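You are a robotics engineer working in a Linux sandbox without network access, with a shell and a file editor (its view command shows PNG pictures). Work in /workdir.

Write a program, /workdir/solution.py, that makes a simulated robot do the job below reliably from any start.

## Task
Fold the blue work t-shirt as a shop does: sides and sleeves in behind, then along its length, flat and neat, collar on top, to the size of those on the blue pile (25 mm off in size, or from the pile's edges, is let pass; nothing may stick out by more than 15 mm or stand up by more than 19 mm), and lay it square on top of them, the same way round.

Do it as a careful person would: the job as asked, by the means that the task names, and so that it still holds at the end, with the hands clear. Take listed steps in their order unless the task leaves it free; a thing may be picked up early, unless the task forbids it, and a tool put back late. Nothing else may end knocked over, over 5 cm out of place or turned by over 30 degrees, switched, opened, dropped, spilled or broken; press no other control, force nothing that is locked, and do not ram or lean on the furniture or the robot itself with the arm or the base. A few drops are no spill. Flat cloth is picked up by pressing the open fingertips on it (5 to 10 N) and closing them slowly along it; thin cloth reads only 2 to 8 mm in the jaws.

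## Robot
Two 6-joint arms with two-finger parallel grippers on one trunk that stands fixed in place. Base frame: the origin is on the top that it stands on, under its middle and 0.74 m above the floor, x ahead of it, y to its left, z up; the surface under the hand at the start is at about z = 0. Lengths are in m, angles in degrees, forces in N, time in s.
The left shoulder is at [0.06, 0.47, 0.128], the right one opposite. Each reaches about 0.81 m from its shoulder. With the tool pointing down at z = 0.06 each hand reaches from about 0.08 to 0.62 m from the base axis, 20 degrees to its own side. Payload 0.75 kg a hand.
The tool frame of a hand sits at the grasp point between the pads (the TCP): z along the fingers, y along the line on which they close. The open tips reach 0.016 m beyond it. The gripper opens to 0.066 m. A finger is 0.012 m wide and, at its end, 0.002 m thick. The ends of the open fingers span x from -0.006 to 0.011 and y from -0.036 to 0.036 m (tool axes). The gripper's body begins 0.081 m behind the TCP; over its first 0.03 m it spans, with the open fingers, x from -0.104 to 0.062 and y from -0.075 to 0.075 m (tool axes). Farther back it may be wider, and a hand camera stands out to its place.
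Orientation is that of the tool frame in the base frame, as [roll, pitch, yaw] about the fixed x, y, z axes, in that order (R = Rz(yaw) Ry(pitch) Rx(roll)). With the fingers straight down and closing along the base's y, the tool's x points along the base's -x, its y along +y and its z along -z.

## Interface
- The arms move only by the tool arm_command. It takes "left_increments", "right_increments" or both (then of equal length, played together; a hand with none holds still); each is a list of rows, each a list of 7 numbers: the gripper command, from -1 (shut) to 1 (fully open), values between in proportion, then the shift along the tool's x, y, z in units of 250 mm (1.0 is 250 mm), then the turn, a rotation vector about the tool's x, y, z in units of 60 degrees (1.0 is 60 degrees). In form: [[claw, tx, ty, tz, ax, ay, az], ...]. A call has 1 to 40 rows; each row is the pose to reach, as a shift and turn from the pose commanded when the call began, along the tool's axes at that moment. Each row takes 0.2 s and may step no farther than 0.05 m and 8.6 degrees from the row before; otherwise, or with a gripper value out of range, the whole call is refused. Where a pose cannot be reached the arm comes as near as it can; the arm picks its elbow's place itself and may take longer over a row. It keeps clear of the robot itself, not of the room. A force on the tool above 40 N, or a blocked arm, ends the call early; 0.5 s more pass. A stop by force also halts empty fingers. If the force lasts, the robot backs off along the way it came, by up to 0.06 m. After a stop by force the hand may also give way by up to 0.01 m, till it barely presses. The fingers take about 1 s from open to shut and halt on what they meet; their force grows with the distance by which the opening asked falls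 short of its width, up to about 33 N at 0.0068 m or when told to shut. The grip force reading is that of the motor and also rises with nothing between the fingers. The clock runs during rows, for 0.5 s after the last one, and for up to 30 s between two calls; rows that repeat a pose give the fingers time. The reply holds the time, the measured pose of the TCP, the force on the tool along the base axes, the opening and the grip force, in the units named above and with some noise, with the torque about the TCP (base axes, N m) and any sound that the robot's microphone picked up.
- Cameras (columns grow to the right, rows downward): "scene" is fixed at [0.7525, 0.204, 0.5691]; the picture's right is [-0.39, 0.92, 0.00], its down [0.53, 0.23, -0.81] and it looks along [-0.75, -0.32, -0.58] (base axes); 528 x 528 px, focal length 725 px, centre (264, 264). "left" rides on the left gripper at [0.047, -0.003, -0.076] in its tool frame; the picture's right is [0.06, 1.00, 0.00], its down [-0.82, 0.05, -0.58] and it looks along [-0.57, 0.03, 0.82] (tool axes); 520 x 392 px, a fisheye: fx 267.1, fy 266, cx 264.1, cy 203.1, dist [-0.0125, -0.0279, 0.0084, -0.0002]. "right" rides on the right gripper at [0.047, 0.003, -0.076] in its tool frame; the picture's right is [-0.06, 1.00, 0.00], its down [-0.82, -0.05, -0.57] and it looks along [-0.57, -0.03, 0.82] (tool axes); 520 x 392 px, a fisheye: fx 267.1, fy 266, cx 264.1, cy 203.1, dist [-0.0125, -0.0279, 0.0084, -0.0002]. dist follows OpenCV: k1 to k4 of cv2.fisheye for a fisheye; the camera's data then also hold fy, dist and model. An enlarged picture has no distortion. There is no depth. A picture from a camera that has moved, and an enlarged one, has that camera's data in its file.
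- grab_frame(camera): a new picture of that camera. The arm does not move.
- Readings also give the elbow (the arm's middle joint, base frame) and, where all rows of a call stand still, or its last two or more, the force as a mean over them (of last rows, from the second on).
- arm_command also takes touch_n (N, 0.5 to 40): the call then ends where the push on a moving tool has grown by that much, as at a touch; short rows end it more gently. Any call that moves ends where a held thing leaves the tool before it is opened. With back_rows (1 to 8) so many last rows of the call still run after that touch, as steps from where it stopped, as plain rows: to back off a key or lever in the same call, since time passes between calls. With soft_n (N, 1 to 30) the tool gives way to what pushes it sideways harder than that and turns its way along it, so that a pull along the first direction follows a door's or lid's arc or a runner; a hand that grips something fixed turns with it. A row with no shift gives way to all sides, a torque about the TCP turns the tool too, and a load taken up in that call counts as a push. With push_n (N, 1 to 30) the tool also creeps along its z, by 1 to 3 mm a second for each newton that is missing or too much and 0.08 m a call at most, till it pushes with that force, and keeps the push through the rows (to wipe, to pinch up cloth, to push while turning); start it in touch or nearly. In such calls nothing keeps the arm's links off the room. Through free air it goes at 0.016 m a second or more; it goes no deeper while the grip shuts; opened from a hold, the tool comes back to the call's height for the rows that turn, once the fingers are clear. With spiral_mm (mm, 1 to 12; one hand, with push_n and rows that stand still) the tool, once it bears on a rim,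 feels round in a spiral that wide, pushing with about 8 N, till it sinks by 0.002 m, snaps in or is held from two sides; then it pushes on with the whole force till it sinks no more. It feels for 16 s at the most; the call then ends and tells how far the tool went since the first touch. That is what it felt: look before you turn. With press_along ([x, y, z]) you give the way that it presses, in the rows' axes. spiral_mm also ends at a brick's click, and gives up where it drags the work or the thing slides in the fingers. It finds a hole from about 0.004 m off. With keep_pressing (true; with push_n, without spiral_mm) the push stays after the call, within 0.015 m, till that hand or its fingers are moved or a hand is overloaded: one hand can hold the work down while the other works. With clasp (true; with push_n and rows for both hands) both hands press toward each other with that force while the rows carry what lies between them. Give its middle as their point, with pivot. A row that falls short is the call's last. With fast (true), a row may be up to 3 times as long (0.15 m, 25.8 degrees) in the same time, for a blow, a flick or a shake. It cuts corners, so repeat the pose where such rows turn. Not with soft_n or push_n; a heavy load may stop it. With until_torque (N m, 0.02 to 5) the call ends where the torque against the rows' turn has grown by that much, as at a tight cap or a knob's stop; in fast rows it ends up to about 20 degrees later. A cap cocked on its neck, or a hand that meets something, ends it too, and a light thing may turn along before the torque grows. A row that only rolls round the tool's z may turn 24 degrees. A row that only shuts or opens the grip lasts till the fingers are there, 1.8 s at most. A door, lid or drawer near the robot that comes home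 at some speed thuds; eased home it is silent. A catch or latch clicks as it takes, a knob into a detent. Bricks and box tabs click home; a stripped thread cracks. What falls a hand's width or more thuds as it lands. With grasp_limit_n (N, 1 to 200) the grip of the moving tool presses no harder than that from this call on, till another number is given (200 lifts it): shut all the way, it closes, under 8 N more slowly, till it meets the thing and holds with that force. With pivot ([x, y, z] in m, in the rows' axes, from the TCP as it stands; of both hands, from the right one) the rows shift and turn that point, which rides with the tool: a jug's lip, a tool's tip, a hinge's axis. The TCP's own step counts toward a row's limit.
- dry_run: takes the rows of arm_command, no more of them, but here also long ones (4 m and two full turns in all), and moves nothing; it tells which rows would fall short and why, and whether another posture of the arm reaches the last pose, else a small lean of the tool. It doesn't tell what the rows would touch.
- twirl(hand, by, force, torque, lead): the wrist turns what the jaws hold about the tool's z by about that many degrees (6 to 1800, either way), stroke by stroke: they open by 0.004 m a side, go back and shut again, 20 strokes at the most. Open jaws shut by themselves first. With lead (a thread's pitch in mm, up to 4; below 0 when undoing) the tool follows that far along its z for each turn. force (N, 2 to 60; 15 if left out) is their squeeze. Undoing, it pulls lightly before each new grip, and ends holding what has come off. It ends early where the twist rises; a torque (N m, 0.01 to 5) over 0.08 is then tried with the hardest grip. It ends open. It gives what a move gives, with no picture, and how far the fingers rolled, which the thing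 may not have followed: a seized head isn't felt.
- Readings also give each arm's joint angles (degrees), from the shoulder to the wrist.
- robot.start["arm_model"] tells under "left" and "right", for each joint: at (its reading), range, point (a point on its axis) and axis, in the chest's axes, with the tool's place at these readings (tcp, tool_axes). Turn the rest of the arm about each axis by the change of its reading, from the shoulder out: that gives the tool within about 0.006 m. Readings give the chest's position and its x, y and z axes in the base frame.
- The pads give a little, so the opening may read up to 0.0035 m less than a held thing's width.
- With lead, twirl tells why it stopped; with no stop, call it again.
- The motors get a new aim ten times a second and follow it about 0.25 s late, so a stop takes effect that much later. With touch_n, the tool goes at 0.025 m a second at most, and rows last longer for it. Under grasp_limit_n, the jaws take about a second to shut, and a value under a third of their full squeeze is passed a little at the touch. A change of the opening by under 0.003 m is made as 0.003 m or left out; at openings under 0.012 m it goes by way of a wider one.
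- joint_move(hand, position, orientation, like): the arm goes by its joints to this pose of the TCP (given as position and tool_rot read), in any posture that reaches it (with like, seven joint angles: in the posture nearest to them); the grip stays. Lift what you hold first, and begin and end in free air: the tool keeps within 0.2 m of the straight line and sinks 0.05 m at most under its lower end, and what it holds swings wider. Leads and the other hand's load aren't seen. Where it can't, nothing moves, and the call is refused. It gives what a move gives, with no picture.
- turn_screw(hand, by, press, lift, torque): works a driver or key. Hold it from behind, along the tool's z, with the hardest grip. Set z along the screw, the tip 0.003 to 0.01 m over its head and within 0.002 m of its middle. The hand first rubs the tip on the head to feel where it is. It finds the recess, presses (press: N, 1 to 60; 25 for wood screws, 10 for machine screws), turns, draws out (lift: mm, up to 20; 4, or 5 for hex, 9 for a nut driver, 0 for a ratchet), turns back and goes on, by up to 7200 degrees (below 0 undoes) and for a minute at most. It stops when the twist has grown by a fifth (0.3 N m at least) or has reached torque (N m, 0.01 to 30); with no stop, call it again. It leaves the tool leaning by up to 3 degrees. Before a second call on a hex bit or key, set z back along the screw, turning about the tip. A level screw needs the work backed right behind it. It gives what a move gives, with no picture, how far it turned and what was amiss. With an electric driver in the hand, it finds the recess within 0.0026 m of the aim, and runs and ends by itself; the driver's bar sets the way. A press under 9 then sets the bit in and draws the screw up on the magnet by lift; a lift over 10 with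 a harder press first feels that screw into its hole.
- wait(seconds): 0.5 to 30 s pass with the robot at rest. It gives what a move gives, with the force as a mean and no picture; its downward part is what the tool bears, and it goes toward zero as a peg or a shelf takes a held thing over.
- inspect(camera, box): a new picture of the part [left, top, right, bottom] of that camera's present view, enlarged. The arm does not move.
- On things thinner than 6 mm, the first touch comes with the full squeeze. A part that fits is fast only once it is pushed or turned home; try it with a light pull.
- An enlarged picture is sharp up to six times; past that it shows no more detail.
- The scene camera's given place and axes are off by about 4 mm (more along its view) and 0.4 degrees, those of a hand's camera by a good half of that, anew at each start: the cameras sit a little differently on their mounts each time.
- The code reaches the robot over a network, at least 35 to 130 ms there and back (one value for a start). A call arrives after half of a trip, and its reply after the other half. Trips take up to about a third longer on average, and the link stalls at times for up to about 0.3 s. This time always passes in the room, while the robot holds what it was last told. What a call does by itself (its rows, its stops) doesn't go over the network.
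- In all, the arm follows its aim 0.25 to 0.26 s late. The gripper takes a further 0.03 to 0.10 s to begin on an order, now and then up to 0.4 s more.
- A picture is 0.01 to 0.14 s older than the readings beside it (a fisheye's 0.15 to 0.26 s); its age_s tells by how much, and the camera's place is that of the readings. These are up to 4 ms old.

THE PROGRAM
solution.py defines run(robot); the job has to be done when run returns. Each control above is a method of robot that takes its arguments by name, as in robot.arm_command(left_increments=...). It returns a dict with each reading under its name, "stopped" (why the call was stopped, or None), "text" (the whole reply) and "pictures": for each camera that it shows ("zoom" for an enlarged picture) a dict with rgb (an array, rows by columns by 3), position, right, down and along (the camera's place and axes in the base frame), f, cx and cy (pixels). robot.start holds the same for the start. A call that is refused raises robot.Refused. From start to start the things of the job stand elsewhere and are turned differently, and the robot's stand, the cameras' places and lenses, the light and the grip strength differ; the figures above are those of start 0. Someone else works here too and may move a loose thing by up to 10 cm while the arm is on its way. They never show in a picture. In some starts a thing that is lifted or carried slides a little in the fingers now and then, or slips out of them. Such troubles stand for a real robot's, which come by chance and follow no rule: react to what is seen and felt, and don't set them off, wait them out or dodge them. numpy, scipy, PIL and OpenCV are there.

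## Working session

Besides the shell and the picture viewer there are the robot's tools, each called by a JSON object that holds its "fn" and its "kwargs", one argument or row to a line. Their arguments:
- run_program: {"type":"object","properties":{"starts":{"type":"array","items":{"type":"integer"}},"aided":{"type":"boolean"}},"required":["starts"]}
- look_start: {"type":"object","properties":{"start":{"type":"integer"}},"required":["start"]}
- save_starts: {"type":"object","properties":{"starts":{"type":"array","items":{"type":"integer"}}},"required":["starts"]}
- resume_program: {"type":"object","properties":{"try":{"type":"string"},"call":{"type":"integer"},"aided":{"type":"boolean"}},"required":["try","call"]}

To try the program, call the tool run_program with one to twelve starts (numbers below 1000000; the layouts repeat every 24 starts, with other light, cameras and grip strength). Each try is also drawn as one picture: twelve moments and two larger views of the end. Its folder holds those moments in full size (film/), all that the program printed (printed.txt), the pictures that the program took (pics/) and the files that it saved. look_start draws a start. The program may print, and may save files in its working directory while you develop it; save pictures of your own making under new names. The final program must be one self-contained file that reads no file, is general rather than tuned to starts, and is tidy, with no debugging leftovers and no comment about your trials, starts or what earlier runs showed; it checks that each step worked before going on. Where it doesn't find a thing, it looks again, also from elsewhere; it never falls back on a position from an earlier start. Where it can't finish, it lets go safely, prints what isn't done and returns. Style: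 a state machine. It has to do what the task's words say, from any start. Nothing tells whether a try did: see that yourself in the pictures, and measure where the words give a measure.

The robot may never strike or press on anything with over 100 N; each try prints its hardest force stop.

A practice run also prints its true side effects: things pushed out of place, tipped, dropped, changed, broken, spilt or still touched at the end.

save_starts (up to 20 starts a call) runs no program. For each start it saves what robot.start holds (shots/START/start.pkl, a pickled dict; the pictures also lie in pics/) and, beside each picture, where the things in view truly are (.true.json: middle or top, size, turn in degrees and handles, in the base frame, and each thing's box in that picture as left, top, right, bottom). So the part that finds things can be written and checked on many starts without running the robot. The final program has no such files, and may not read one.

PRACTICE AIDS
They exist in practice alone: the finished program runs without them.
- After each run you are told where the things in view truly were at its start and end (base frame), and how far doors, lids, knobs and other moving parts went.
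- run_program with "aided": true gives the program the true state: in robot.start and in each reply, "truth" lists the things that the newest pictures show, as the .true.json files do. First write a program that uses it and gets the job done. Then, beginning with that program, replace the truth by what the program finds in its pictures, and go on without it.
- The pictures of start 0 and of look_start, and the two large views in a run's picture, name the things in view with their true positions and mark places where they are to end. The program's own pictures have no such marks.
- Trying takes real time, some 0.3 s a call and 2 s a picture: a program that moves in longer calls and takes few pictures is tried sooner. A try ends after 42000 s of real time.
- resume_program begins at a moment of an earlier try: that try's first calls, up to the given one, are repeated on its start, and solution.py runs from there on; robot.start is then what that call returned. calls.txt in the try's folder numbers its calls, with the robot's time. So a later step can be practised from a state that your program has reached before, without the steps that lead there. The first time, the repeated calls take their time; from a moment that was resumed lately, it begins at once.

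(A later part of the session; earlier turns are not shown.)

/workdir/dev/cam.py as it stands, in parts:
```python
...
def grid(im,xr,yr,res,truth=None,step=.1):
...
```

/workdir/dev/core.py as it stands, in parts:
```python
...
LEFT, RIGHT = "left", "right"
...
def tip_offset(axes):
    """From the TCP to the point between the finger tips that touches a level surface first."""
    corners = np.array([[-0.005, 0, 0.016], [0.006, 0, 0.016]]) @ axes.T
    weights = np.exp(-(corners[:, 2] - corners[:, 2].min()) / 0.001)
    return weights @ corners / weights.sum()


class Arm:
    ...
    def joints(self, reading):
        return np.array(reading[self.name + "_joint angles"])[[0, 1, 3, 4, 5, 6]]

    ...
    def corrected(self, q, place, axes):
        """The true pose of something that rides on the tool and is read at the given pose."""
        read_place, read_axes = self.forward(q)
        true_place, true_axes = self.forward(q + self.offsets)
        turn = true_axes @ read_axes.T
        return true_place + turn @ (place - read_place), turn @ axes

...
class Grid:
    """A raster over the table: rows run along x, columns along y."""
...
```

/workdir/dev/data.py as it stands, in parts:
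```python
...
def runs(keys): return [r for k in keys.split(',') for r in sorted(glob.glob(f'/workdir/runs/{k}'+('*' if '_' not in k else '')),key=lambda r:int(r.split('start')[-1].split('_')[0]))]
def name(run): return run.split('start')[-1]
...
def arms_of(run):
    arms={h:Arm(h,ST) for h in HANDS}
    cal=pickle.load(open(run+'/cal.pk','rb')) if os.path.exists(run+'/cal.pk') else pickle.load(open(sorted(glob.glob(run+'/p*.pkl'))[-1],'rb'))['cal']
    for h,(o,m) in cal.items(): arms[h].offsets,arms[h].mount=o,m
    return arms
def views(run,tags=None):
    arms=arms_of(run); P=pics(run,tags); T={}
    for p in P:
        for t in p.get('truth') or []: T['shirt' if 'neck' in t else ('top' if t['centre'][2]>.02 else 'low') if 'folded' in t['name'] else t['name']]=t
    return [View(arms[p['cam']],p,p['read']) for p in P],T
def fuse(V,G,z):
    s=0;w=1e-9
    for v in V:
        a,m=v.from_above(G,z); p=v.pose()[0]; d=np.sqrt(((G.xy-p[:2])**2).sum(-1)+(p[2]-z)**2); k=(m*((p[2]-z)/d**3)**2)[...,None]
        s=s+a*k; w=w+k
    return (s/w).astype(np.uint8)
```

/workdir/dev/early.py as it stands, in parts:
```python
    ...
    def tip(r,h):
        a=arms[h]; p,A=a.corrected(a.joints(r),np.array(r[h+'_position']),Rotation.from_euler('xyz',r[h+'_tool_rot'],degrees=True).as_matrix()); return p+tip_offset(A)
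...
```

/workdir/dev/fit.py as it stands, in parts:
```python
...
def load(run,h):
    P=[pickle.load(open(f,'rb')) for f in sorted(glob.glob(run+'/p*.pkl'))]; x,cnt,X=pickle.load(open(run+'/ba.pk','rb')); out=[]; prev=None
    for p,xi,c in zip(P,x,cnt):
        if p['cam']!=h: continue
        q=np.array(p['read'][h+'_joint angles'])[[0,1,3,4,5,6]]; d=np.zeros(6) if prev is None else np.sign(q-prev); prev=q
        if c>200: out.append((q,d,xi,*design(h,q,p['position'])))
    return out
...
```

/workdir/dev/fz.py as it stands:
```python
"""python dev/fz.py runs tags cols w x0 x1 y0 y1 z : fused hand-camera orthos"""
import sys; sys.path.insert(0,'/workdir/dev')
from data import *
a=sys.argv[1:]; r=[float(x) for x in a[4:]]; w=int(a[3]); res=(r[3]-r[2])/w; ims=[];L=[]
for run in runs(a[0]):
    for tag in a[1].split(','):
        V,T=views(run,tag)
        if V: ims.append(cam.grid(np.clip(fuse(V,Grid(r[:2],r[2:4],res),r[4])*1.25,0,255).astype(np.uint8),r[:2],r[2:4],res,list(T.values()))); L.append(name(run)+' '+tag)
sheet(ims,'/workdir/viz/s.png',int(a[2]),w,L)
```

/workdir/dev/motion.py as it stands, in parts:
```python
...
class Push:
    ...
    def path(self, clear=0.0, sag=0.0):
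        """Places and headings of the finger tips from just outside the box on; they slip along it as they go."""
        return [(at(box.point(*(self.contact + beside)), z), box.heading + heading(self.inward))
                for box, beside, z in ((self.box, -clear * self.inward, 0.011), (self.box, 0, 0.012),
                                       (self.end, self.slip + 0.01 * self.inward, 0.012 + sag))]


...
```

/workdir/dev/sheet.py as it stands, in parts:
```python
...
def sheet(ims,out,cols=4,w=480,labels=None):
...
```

```bash
cd /workdir && cat dev/fake.py; diff dev/old033/job.py dev/job.py; sed -n '/def fold_sides/,/def return_pile/p' dev/old024/job.py; sed -n '/def find_strip/,$p' dev/old024/find.py
```

```text
"""kinematic stand-in for the robot: checks rows and reach of a script without the simulator"""
import sys,os,pickle,json,glob,copy,importlib.util; sys.path.insert(0,'/workdir/dev')
import numpy as np
from scipy.spatial.transform import Rotation as Rot
from kin import *
class Fake:
    class Refused(Exception): pass
    def __init__(s,n):
        s.start=pickle.load(open(f'/workdir/shots/{n}/start.pkl','rb')); T={}
        for g in sorted(glob.glob(f'/workdir/shots/{n}/pics/*.true.json'),reverse=True):
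            for t in json.load(open(g))['things']: T[(t['name'],tuple(t['centre']))]=t
        s.start['truth']=sorted(T.values(),key=lambda t:'neck' not in t); s.r=copy.deepcopy(s.start); s.n=0
    def arm_command(s,**k):
        s.n+=1
        for h in('left','right'):
            rows=k.get(h+'_increments')
            if not rows: continue
            p=np.array(s.r[h+'_position']); R=Rot.from_euler('xyz',s.r[h+'_tool_rot'],degrees=True).as_matrix(); a=np.array(rows)
            P=p+a[:,1:4]*.25@R.T; Q=R@Rot.from_rotvec(a[:,4:]*60,degrees=True).as_matrix()
            q=[ik(h,x,y) for x,y in zip([p,*P],[R,*Q])]; m=[margin(h,x,y) for x,y in zip(P,Q)]
            if min(m)<0: print('  call',s.n,'margin',h,round(min(m),1),P[int(np.argmin(m))].round(3))
            for i in range(1,len(q)):
                if q[i] is not None and q[i-1] is not None and abs(q[i]-q[i-1]).max()>25: print('  call',s.n,'jump',h,q[i-1].round(),q[i].round(),P[i-1].round(2))
            s.r[h+'_position']=P[-1].tolist(); s.r[h+'_tool_rot']=Rot.from_matrix(Q[-1]).as_euler('xyz',degrees=True).tolist(); s.r[h+'_gripper_width']=max(.0065,(a[-1,0]+1)*.033); n=len(rows)
            if q[-1] is not None: s.r[h+'_joint angles']=np.insert(q[-1],2,0).tolist()
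        s.r['time_s']=round(s.r['time_s']+n*.2+.6,1); s.r['stopped']=None
        return dict(s.r)
    def grab_frame(s,camera): return dict(s.r,pictures={camera:s.start['pictures'][camera]})
    def inspect(s,camera,box): return s.grab_frame(camera)
if __name__=='__main__':
    for n in sys.argv[1:]:
        d=f'/tmp/fake_start{n}'; os.system(f'rm -rf {d}; mkdir {d}'); os.chdir(d)
        sp=importlib.util.spec_from_file_location('sol',os.environ.get('SOL','/workdir/solution.py')); m=importlib.util.module_from_spec(sp); sp.loader.exec_module(m)
        f=Fake(int(n)); print('==',n); m.run(f); print('time',f.r['time_s'])
90c90
<     TWIST, TAPER = 12, 0.015
---
>     TWIST, TAPER, FIRM = 12, 0.015, 24
242c242
<         if not self.hands.pinch(grips(self.FIRST), floor=PILE_HEIGHT + 0.004, opening=OPEN, force=13):
---
>         if not self.hands.pinch(grips(self.FIRST), floor=PILE_HEIGHT + 0.004, opening=OPEN, force=15, firm=self.FIRM):
246,248c246,249
<         self.hands.take_ridge(grips(self.FIRST), grips(self.INSET), self.LIFT, self.SHIFT, self.ABOVE)
<         if min(self.hands.opening(hand) for hand in HANDS) < 0.0058:
<             self.hands.take_ridge(grips(self.INSET), grips(self.INSET), 0.05, 0, 0.0)
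---
>         self.hands.move(self.pair(middle, self.strip.width / 2 - self.FIRST, across, PILE_HEIGHT + 0.07), step=0.02)
>         if min(self.hands.opening(hand) for hand in HANDS) < 0.0054:
>             self.hands.take_ridge(grips(self.FIRST), grips(self.FIRST), self.LIFT, self.SHIFT, self.ABOVE)
>             self.TWIST = 12
263,264c264,266
<                          over_pile(0.2 + deep / 2, 0.145 - deep / 2), over_pile(0.035 + deep, 0.025),
<                          over_pile(0.017 + deep, 0.012), step=0.03, rest=1)
---
>                          over_pile(0.2 + deep / 2, 0.145 - deep / 2), step=0.03)
>         note(self, "mid")
>         self.hands.carry(over_pile(0.035 + deep, 0.025), over_pile(0.017 + deep, 0.012), step=0.03, rest=1)
    def fold_sides(self):
        """Hangs the shirt along the far side's fold, then lays it back and forth so the near side goes under."""
        width = self.pile.width + 0.006
        shoulder, hem = self.flat.fold_line(width)
        down = unit(hem - shoulder)
        shoulder, hem, yaw = shoulder + 0.015 * down, hem - 0.015 * down, heading(down)
        note(self, "side", shoulder, hem)
        if not self.hands.pinch({LEFT: (hem, self.arm[LEFT].reaching(at(hem, 0), yaw - 180, yaw - 180, spare=26)[1]),
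                                 RIGHT: (shoulder, tool(yaw))}, opening=0.045):
            self.find_flat(around(self.flat.outline.points, 0.03))
            return self.fold_sides
        span = norm((self.hands.tip(LEFT) - self.hands.tip(RIGHT))[:2]) + 0.022
        hem_y, near = 0.225, 0.18

        def stop(x, z, left_x=0.0, left_z=0.0, y=hem_y, slack=0.0):
            return {LEFT: self.arm[LEFT].reaching((x + left_x, y, z + left_z), -90),
                    RIGHT: self.arm[RIGHT].reaching((x, y - span + slack, z), 90)}

        self.hands.carry(stop(0.46, 0.11, y=hem[1] + 0.01, slack=0.02), stop(0.38, 0.35, y=hem[1] + 0.03, slack=0.01),
                         stop(0.37, 0.52, y=hem[1] + 0.08), stop(0.37, 0.51), rest=2)
        note(self, "hang2")
        self.hands.carry(stop(0.37, 0.475, 0, 0.02), stop(near, width + 0.02, 0.01, 0.015), step=0.03, rest=2)
        self.hands.carry(stop(near + 0.155, 0.165, 0, 0.025), stop(near + 0.3, 0.012, -0.01, 0.04), step=0.03, rest=2)
        self.hands.carry(stop(near + 0.3, 0.012, -0.01, 0.04, hem_y - 0.01, 0.02))
        self.hands.grip(dict.fromkeys(HANDS, 0.03))
        self.hands.move(stop(near + 0.31, 0.12, -0.01, 0.04), stop(near + 0.25, 0.25))
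        self.find_strip(area((0.15, 0.55), (hem_y - span - 0.08, self.pile.corners()[:, 1].max() + 0.04)))
        return self.fold_and_lay

    def fold_and_lay(self):
        """Hangs the strip along the fold across it, and lays it on the pile from the collar on."""
        length, half = self.pile.length + 0.015, self.strip.width / 2 - 0.055
        along, across = length - self.strip.length / 2, self.strip.heading + 90
        near, far = self.strip.point(along, half), self.strip.point(along, -half)
        note(self, "strip", vars(self.strip), vars(self.pile), near, far)
        self.hands.move({LEFT: (at(near + [0, 0.05], 0.14), tool(across - 180, 26, across - 180)),
                         RIGHT: (at(far - [0, 0.1], 0.14), tool(across))})
        if not self.hands.pinch({LEFT: (near, tool(across - 180, 26, across - 180)), RIGHT: (far, tool(across))},
                                floor=0.004, opening=OPEN, force=11):
            self.find_strip(around(np.r_[self.strip.corners(), self.pile.corners()], 0.04))
            return self.fold_and_lay
        half = norm((self.hands.tip(LEFT) - self.hands.tip(RIGHT))[:2]) / 2 + 0.002

        def stop(middle, z, line):
            offset = half * direction(line)
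            return {LEFT: self.arm[LEFT].reaching(at(middle + offset, z), line - 180, least=26),
                    RIGHT: self.arm[RIGHT].reaching(at(middle - offset, z), line, above=PILE_HEIGHT)}

        def over_pile(before_fold, z):
            return stop(self.pile.point(self.pile.length / 2 - before_fold, 0), PILE_HEIGHT + z, self.pile.heading + 90)

        middle = (near + far) / 2
        self.hands.carry(stop(middle, 0.10, across), stop(middle + [-0.02, 0.02], 0.25, across - 5), step=0.04)
        self.hands.carry(stop(np.array([0.28, -0.05]), 0.40, 160), stop(np.array([0.23, -0.02]), 0.42, 90),
                         over_pile(0.32, 0.38), rest=2)
        note(self, "hang3")
        self.hands.carry(over_pile(0.335, 0.355), over_pile(0.33, 0.335), over_pile(0.18, 0.18), step=0.03, rest=2)
        note(self, "half")
        self.hands.carry(over_pile(0.022, 0.02), over_pile(0.017, 0.008), step=0.03, rest=2)
        note(self, "down3")
        self.hands.grip(dict.fromkeys(HANDS, 0.02))
        self.hands.move(over_pile(-0.008, 0.05), over_pile(-0.008, 0.1), step=0.03)
        self.hands.move(over_pile(0.1, 0.23))
        self.hands.park(*HANDS)
        note(self, "laid")
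        self.find_pile()
        return self.return_pile

    def return_pile(self):
def find_strip(chart, pile):
    """The part beside the pile of a shirt with its sides folded in, as a box that starts at the collar."""
    outline = loose_shirt(chart, pile)
    if outline is None:
        return None
    top = outline.points[:, 1].min()
    levels = np.linspace(top + 0.07, min(top + 0.42, pile.corners()[:, 1].min() - 0.03), 40)
    middle = np.column_stack([np.full(40, np.median(outline.cells[:, 0])), levels])
    far, near = (reach_of_cloth(chart, outline.mask, middle, [way, 0], 0.25) for way in (1, -1))
    seen = ~np.isnan(far + near)
    if seen.sum() < 30:
        return None
    line = np.polyfit(levels[seen], (middle[:, 0] + (far - near) / 2)[seen], 1)
    down, origin = unit([line[0], 1]), np.array([np.polyval(line, top), top])
    along = (outline.points - origin) @ down
    return Box(origin + down * (along.min() + pile.length / 2), heading(down), pile.length,
               float(np.median((far + near)[seen]) * down[1]))
```

```bash
cd /workdir && python dev/fz.py 033 sweep 4 440 .1 .6 -.26 .21 .05 && python dev/prof.py 033
```

```text
624 8 0.035 0.007                        strip 139|154 135|146 135|130 133|134 135|136 w 294 282 266 268 272 final 342 340 324 298 268 d  27| 21  35| 23 hem +45 top 72
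625 14 0.035 0.007                       strip 133|122 131|120 125|112 129|122 135|140 w 256 252 238 252 276 final 314 302 286 282 266 d  59| -1  57| -7 hem -5 top 77
626 20 0.035 0.007                       strip 141|114 137|118 131|124 133|126 145|126 w 256 256 256 260 272 final 300 298 290 278 268 d  23| 21  25| 17 hem -14 top 78
627 8 0.05 0.007                         strip 137|144 137|134 131|122 123|130 139|140 w 282 272 254 254 280 final 304 326 312 290 268 d  -1| 24  20| 34 hem +32 top 74
628 14 0.05 0.007                        strip 138|139 134|135 128|123 124|129 134|133 w 278 270 252 254 268 final 298 306 298 282 270 d   1| 20  14| 22 hem -13 top 74
629 20 0.05 0.007                        strip 155|116 159|122 153|124 147|126 151|116 w 272 282 278 274 268 final 284 310 304 290 276 d -27| 39  -7| 35 hem +16 top 74
631 11 0.043 0.004                       strip 141|104 141|102 137|106 147|114 157|118 w 246 244 244 262 276 final 306 294 292 272 258 d  39| 21  41|  9 hem +0 top 77
633 17 0.043 0.004                       strip 136|123 136|131 130|135 126|139 132|123 w 260 268 266 266 256 final 329 371 341 303 271 d  77| -8  99|  4 hem +47 top 74
634 11 0.043 0.01                        strip 144|103 140|109 134|115 128|121 148|123 w 248 250 250 250 272 final 274 290 290 274 264 d   2| 24  14| 26 hem -4 top 76
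635 17 0.043 0.01                        strip 121|142 119|130 113|120 113|126 125|130 w 264 250 234 240 256 final 310 300 292 270 218 d  41|  6  40| 10 hem +48 top 72
636 24 0.03 0.005                        strip 139|144 133|144 125|142 119|138 137|138 w 284 278 268 258 276 final 332 330 316 294 268 d  48|  1  52|  0 hem +42 top 73
637 5 0.06 0.007                         strip 128|127 126|129 126|129 124|129 128|139 w 256 256 256 254 268 final 298 292 282 264 260 d  12| 30  10| 26 hem +19 top 72
```

View /workdir/viz/s.png

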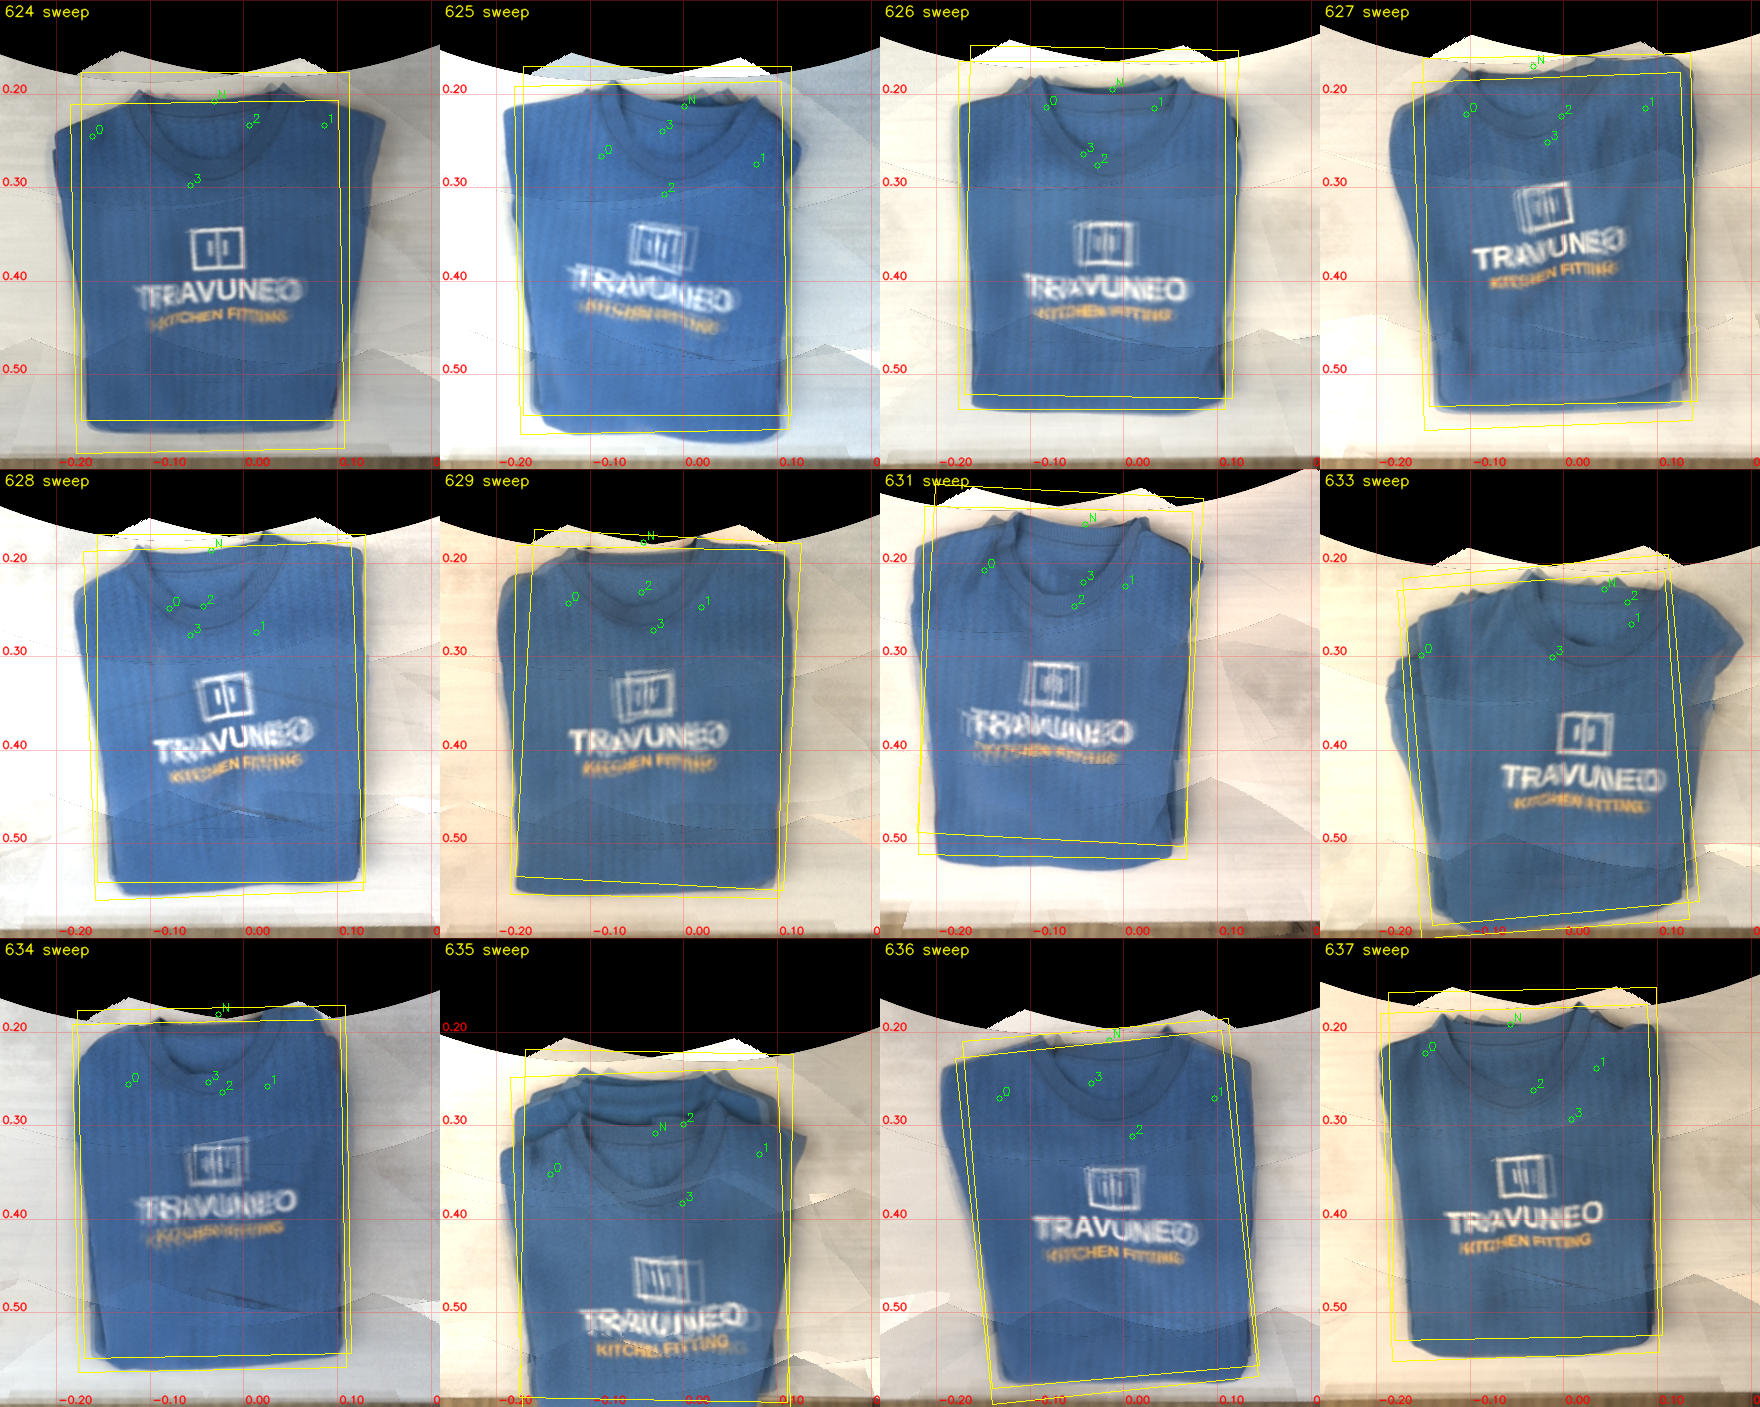

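```bash
cd /workdir && python dev/early.py 031 033 034 && cat > /tmp/v.py <<'E'
import sys,re; sys.path.insert(0,'/workdir/dev')
from data import *
ims=[];L=[]
for run in runs('034'):
    arms=arms_of(run); H=pickle.load(open(run+'/hist.pkl','rb'))
    V,T=views(run,'slideheap')
    if not V: V,T=views(run,'survey')
    r=[r for n,t,r in H if t=='pickup' and r['left_gripper_width']<.015][0]
    a=arms[LEFT]; p,A=a.corrected(a.joints(r),np.array(r['left_position']),Rotation.from_euler('xyz',r['left_tool_rot'],degrees=True).as_matrix()); tip=p+tip_offset(A)
    xr=(tip[0]-.12,tip[0]+.12); yr=(tip[1]-.14,tip[1]+.10); G=Grid(xr,yr,.0006)
    im=np.clip(fuse(V,G,.006)*1.5,0,255).astype(np.uint8).copy()
    for s in(-1,1):
        q=tip+s*.025*A[:,1]; cv2.circle(im,tuple(int(v) for v in ((q[:2]-G.origin)/G.cell)[::-1]),5,(255,0,0),-1)
    ims.append(cam.grid(im,xr,yr,.0006,list(T.values()))); L.append(name(run)+' %.1f'%(r['left_gripper_width']*1e3))
sheet(ims,'/workdir/viz/s.png',4,400,L)
E
python /tmp/v.py
```

```text
031 606       L 6.5 5.3 R 7.5 6.0 tip-H1 [ 1. 21.] rest H0-H1 0.25 | 2nd 3.2 3.2 [-5. -0. -9.] up 13
031 608       L 5.0 4.7 R 4.3 4.0 tip-H1 [-11.  13.] rest H0-H1 0.25 | 2nd 3.6 3.2 [-32. -17.  -9.] up 10
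031 614 slide L 4.2 3.8 R 4.6 4.2 tip-H1 [-4. 18.] rest H0-H1 0.22 | 2nd 3.4 3.0 [  8. -10.   4.] up 3
031 615       L 4.4 4.2 R 4.9 4.2 tip-H1 [-14.  11.] rest H0-H1 0.21 | 2nd 2.9 2.9 [-6. -5. -1.] up 4
031 616       L 4.7 4.7 R 4.7 4.0 tip-H1 [-2. 18.] rest H0-H1 0.26 | 2nd 2.2 2.2 [-23.   5.   2.] up 7
031 617 slide L 5.3 4.9 R 6.6 5.6 tip-H1 [-14.  11.] rest H0-H1 0.17 | 2nd 3.8 3.8 [ -4. -12.  -0.] up 8
031 618       L 5.1 4.7 R 7.8 6.5 tip-H1 [-24.  -0.] rest H0-H1 0.21 | 2nd 4.4 4.0 [-39. -15.  -5.] up 18
031 619       L 4.6 4.4 R 4.8 4.4 tip-H1 [-3. 22.] rest H0-H1 0.28 | 2nd 1.8 1.8 [ 8. 10.  4.] up 10
031 620       L 4.1 3.9 R 5.1 3.9 tip-H1 [-13.   5.] rest H0-H1 0.22 | 2nd 2.1 2.1 [-32.  -8.  -8.] up 13
031 621       L 4.6 4.1 R 5.3 4.6 tip-H1 [-1.  7.] rest H0-H1 0.29 | 2nd 3.2 3.0 [-20. -16.   1.] up 10
031 622       L 4.8 4.4 R 4.8 4.1 tip-H1 [-14.   1.] rest H0-H1 0.26 | 2nd 2.4 2.4 [-19.  -2.   2.] up 20
031 623 slide L 4.3 4.2 R 5.1 4.2 tip-H1 [ 4. 29.] rest H0-H1 0.29 | 2nd 1.6 1.6 [ 33. -12. -24.] up 15
033 624       L 4.6 4.4 R 4.6 4.2 tip-H1 [-8. 14.] rest H0-H1 0.24 | 2nd 1.3 1.3 [ -1. -16.  -6.] up 32
033 625 slide L 5.0 4.3 R 6.1 4.0 tip-H1 [-11.  15.] rest H0-H1 0.26 | 2nd 0.0 3.8 3.7 [-31.   9.   8.] up 19
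033 626 slide L 4.2 4.0 R 4.5 4.2 tip-H1 [-14.   8.] rest H0-H1 0.16 | 2nd 3.4 3.2 [-26.  -1.  -4.] up 16
033 627 slide L 4.3 4.0 R 4.7 4.3 tip-H1 [-20.   8.] rest H0-H1 0.21 | 2nd 2.0 2.0 [-16.  -6. -12.] up 19
033 628       L 3.9 3.9 R 5.1 4.3 tip-H1 [-18.  -0.] rest H0-H1 0.28 | 2nd 2.3 2.3 [-13. -15.   1.] up 15
033 629       L 4.6 4.2 R 6.1 4.2 tip-H1 [-17.  -1.] rest H0-H1 0.29 | 2nd 2.3 2.3 [-25.  -8.  -3.] up 13
033 631       L 4.5 4.3 R 4.7 4.5 tip-H1 [-17.   7.] rest H0-H1 0.23 | 2nd 4.5 4.3 [-24. -14.  -6.] up 8
033 633       L 4.7 4.4 R 4.6 4.1 tip-H1 [-16.  15.] rest H0-H1 0.22 | 2nd 1.7 1.7 [-20.   3.   7.] up 12
033 634       L 4.4 4.4 R 4.4 4.1 tip-H1 [-13.   2.] rest H0-H1 0.19 | 2nd 3.3 2.6 [-15. -18.  -4.] up 17
033 635       L 4.2 4.0 R 5.1 4.5 tip-H1 [-27.   3.] rest H0-H1 0.24 | 2nd 1.1 3.5 3.4 [-44.   7.  -3.] up 37
033 636       L 4.4 4.2 R 6.4 5.5 tip-H1 [-15.   7.] rest H0-H1 0.24 | 2nd 3.5 3.3 [-42. -12.  -4.] up 39
033 637 slide L 4.2 3.4 R 4.6 4.6 tip-H1 [-27.  11.] rest H0-H1 0.17 | 2nd 0.0 2.7 2.3 [-49.  19. -28.] up 41
034 640       L 4.8 4.8 R 6.5 3.7 tip-H1 [-3. 16.] rest H0-H1 0.31 | 2nd 1.0 4.4 4.1 [ 1. 10.  0.] up 10
034 641 slide L 4.0 4.0 R 4.0 4.0 tip-H1 [-19.   7.] rest H0-H1 0.19 | 2nd 3.6 3.6 [-26.  -4. -17.] up 37
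034 642       L 6.2 5.6 R 6.0 4.2 tip-H1 [-22.   1.] rest H0-H1 0.19 | 2nd 1.9 1.9 [-25.  -9.  -6.] up 14
034 643       L 5.1 5.1 R 4.6 4.1 tip-H1 [-3. 24.] rest H0-H1 0.28 | 2nd 3.2 2.8 [-23. -21.   1.] up 16
034 644       L 4.3 4.2 R 6.3 4.0 tip-H1 [-12.   7.] rest H0-H1 0.25 | 2nd 2.3 2.0 [-25.  -5. -12.] up 12
034 645       L 4.0 3.7 R 4.7 4.3 tip-H1 [-5. -0.] rest H0-H1 0.26 | 2nd 3.0 3.0 [ -7. -11.   5.] up 20
034 646       L 3.8 3.4 R 4.6 4.2 tip-H1 [-16.   4.] rest H0-H1 0.29 | 2nd 1.1 5.7 3.0 [-8.  5. -6.] up 12
034 647 slide L 7.7 7.0 R 6.1 5.0 tip-H1 [10. 23.] rest H0-H1 0.08 | 2nd 6.4 4.5 [-10.  12. -36.] up 32
034 648       L 5.3 4.6 R 6.0 4.2 tip-H1 [-10.  17.] rest H0-H1 0.26 | 2nd 0.0 2.5 2.5 [ 40.   2. -21.] up 47
034 649 slide L 4.2 4.0 R 4.8 4.0 tip-H1 [-18.  12.] rest H0-H1 0.33 | 2nd 3.4 3.2 [-38. -19.  -6.] up 11
034 650 slide L 4.0 4.0 R 5.1 4.8 tip-H1 [-16.   3.] rest H0-H1 0.16 | 2nd 4.4 4.2 [-29.  -3.   2.] up 9
034 651 slide L 3.6 3.3 R 6.3 4.5 tip-H1 [-16.  10.] rest H0-H1 0.23 | 2nd 4.2 3.9 [-15. -12. -12.] up 11
```

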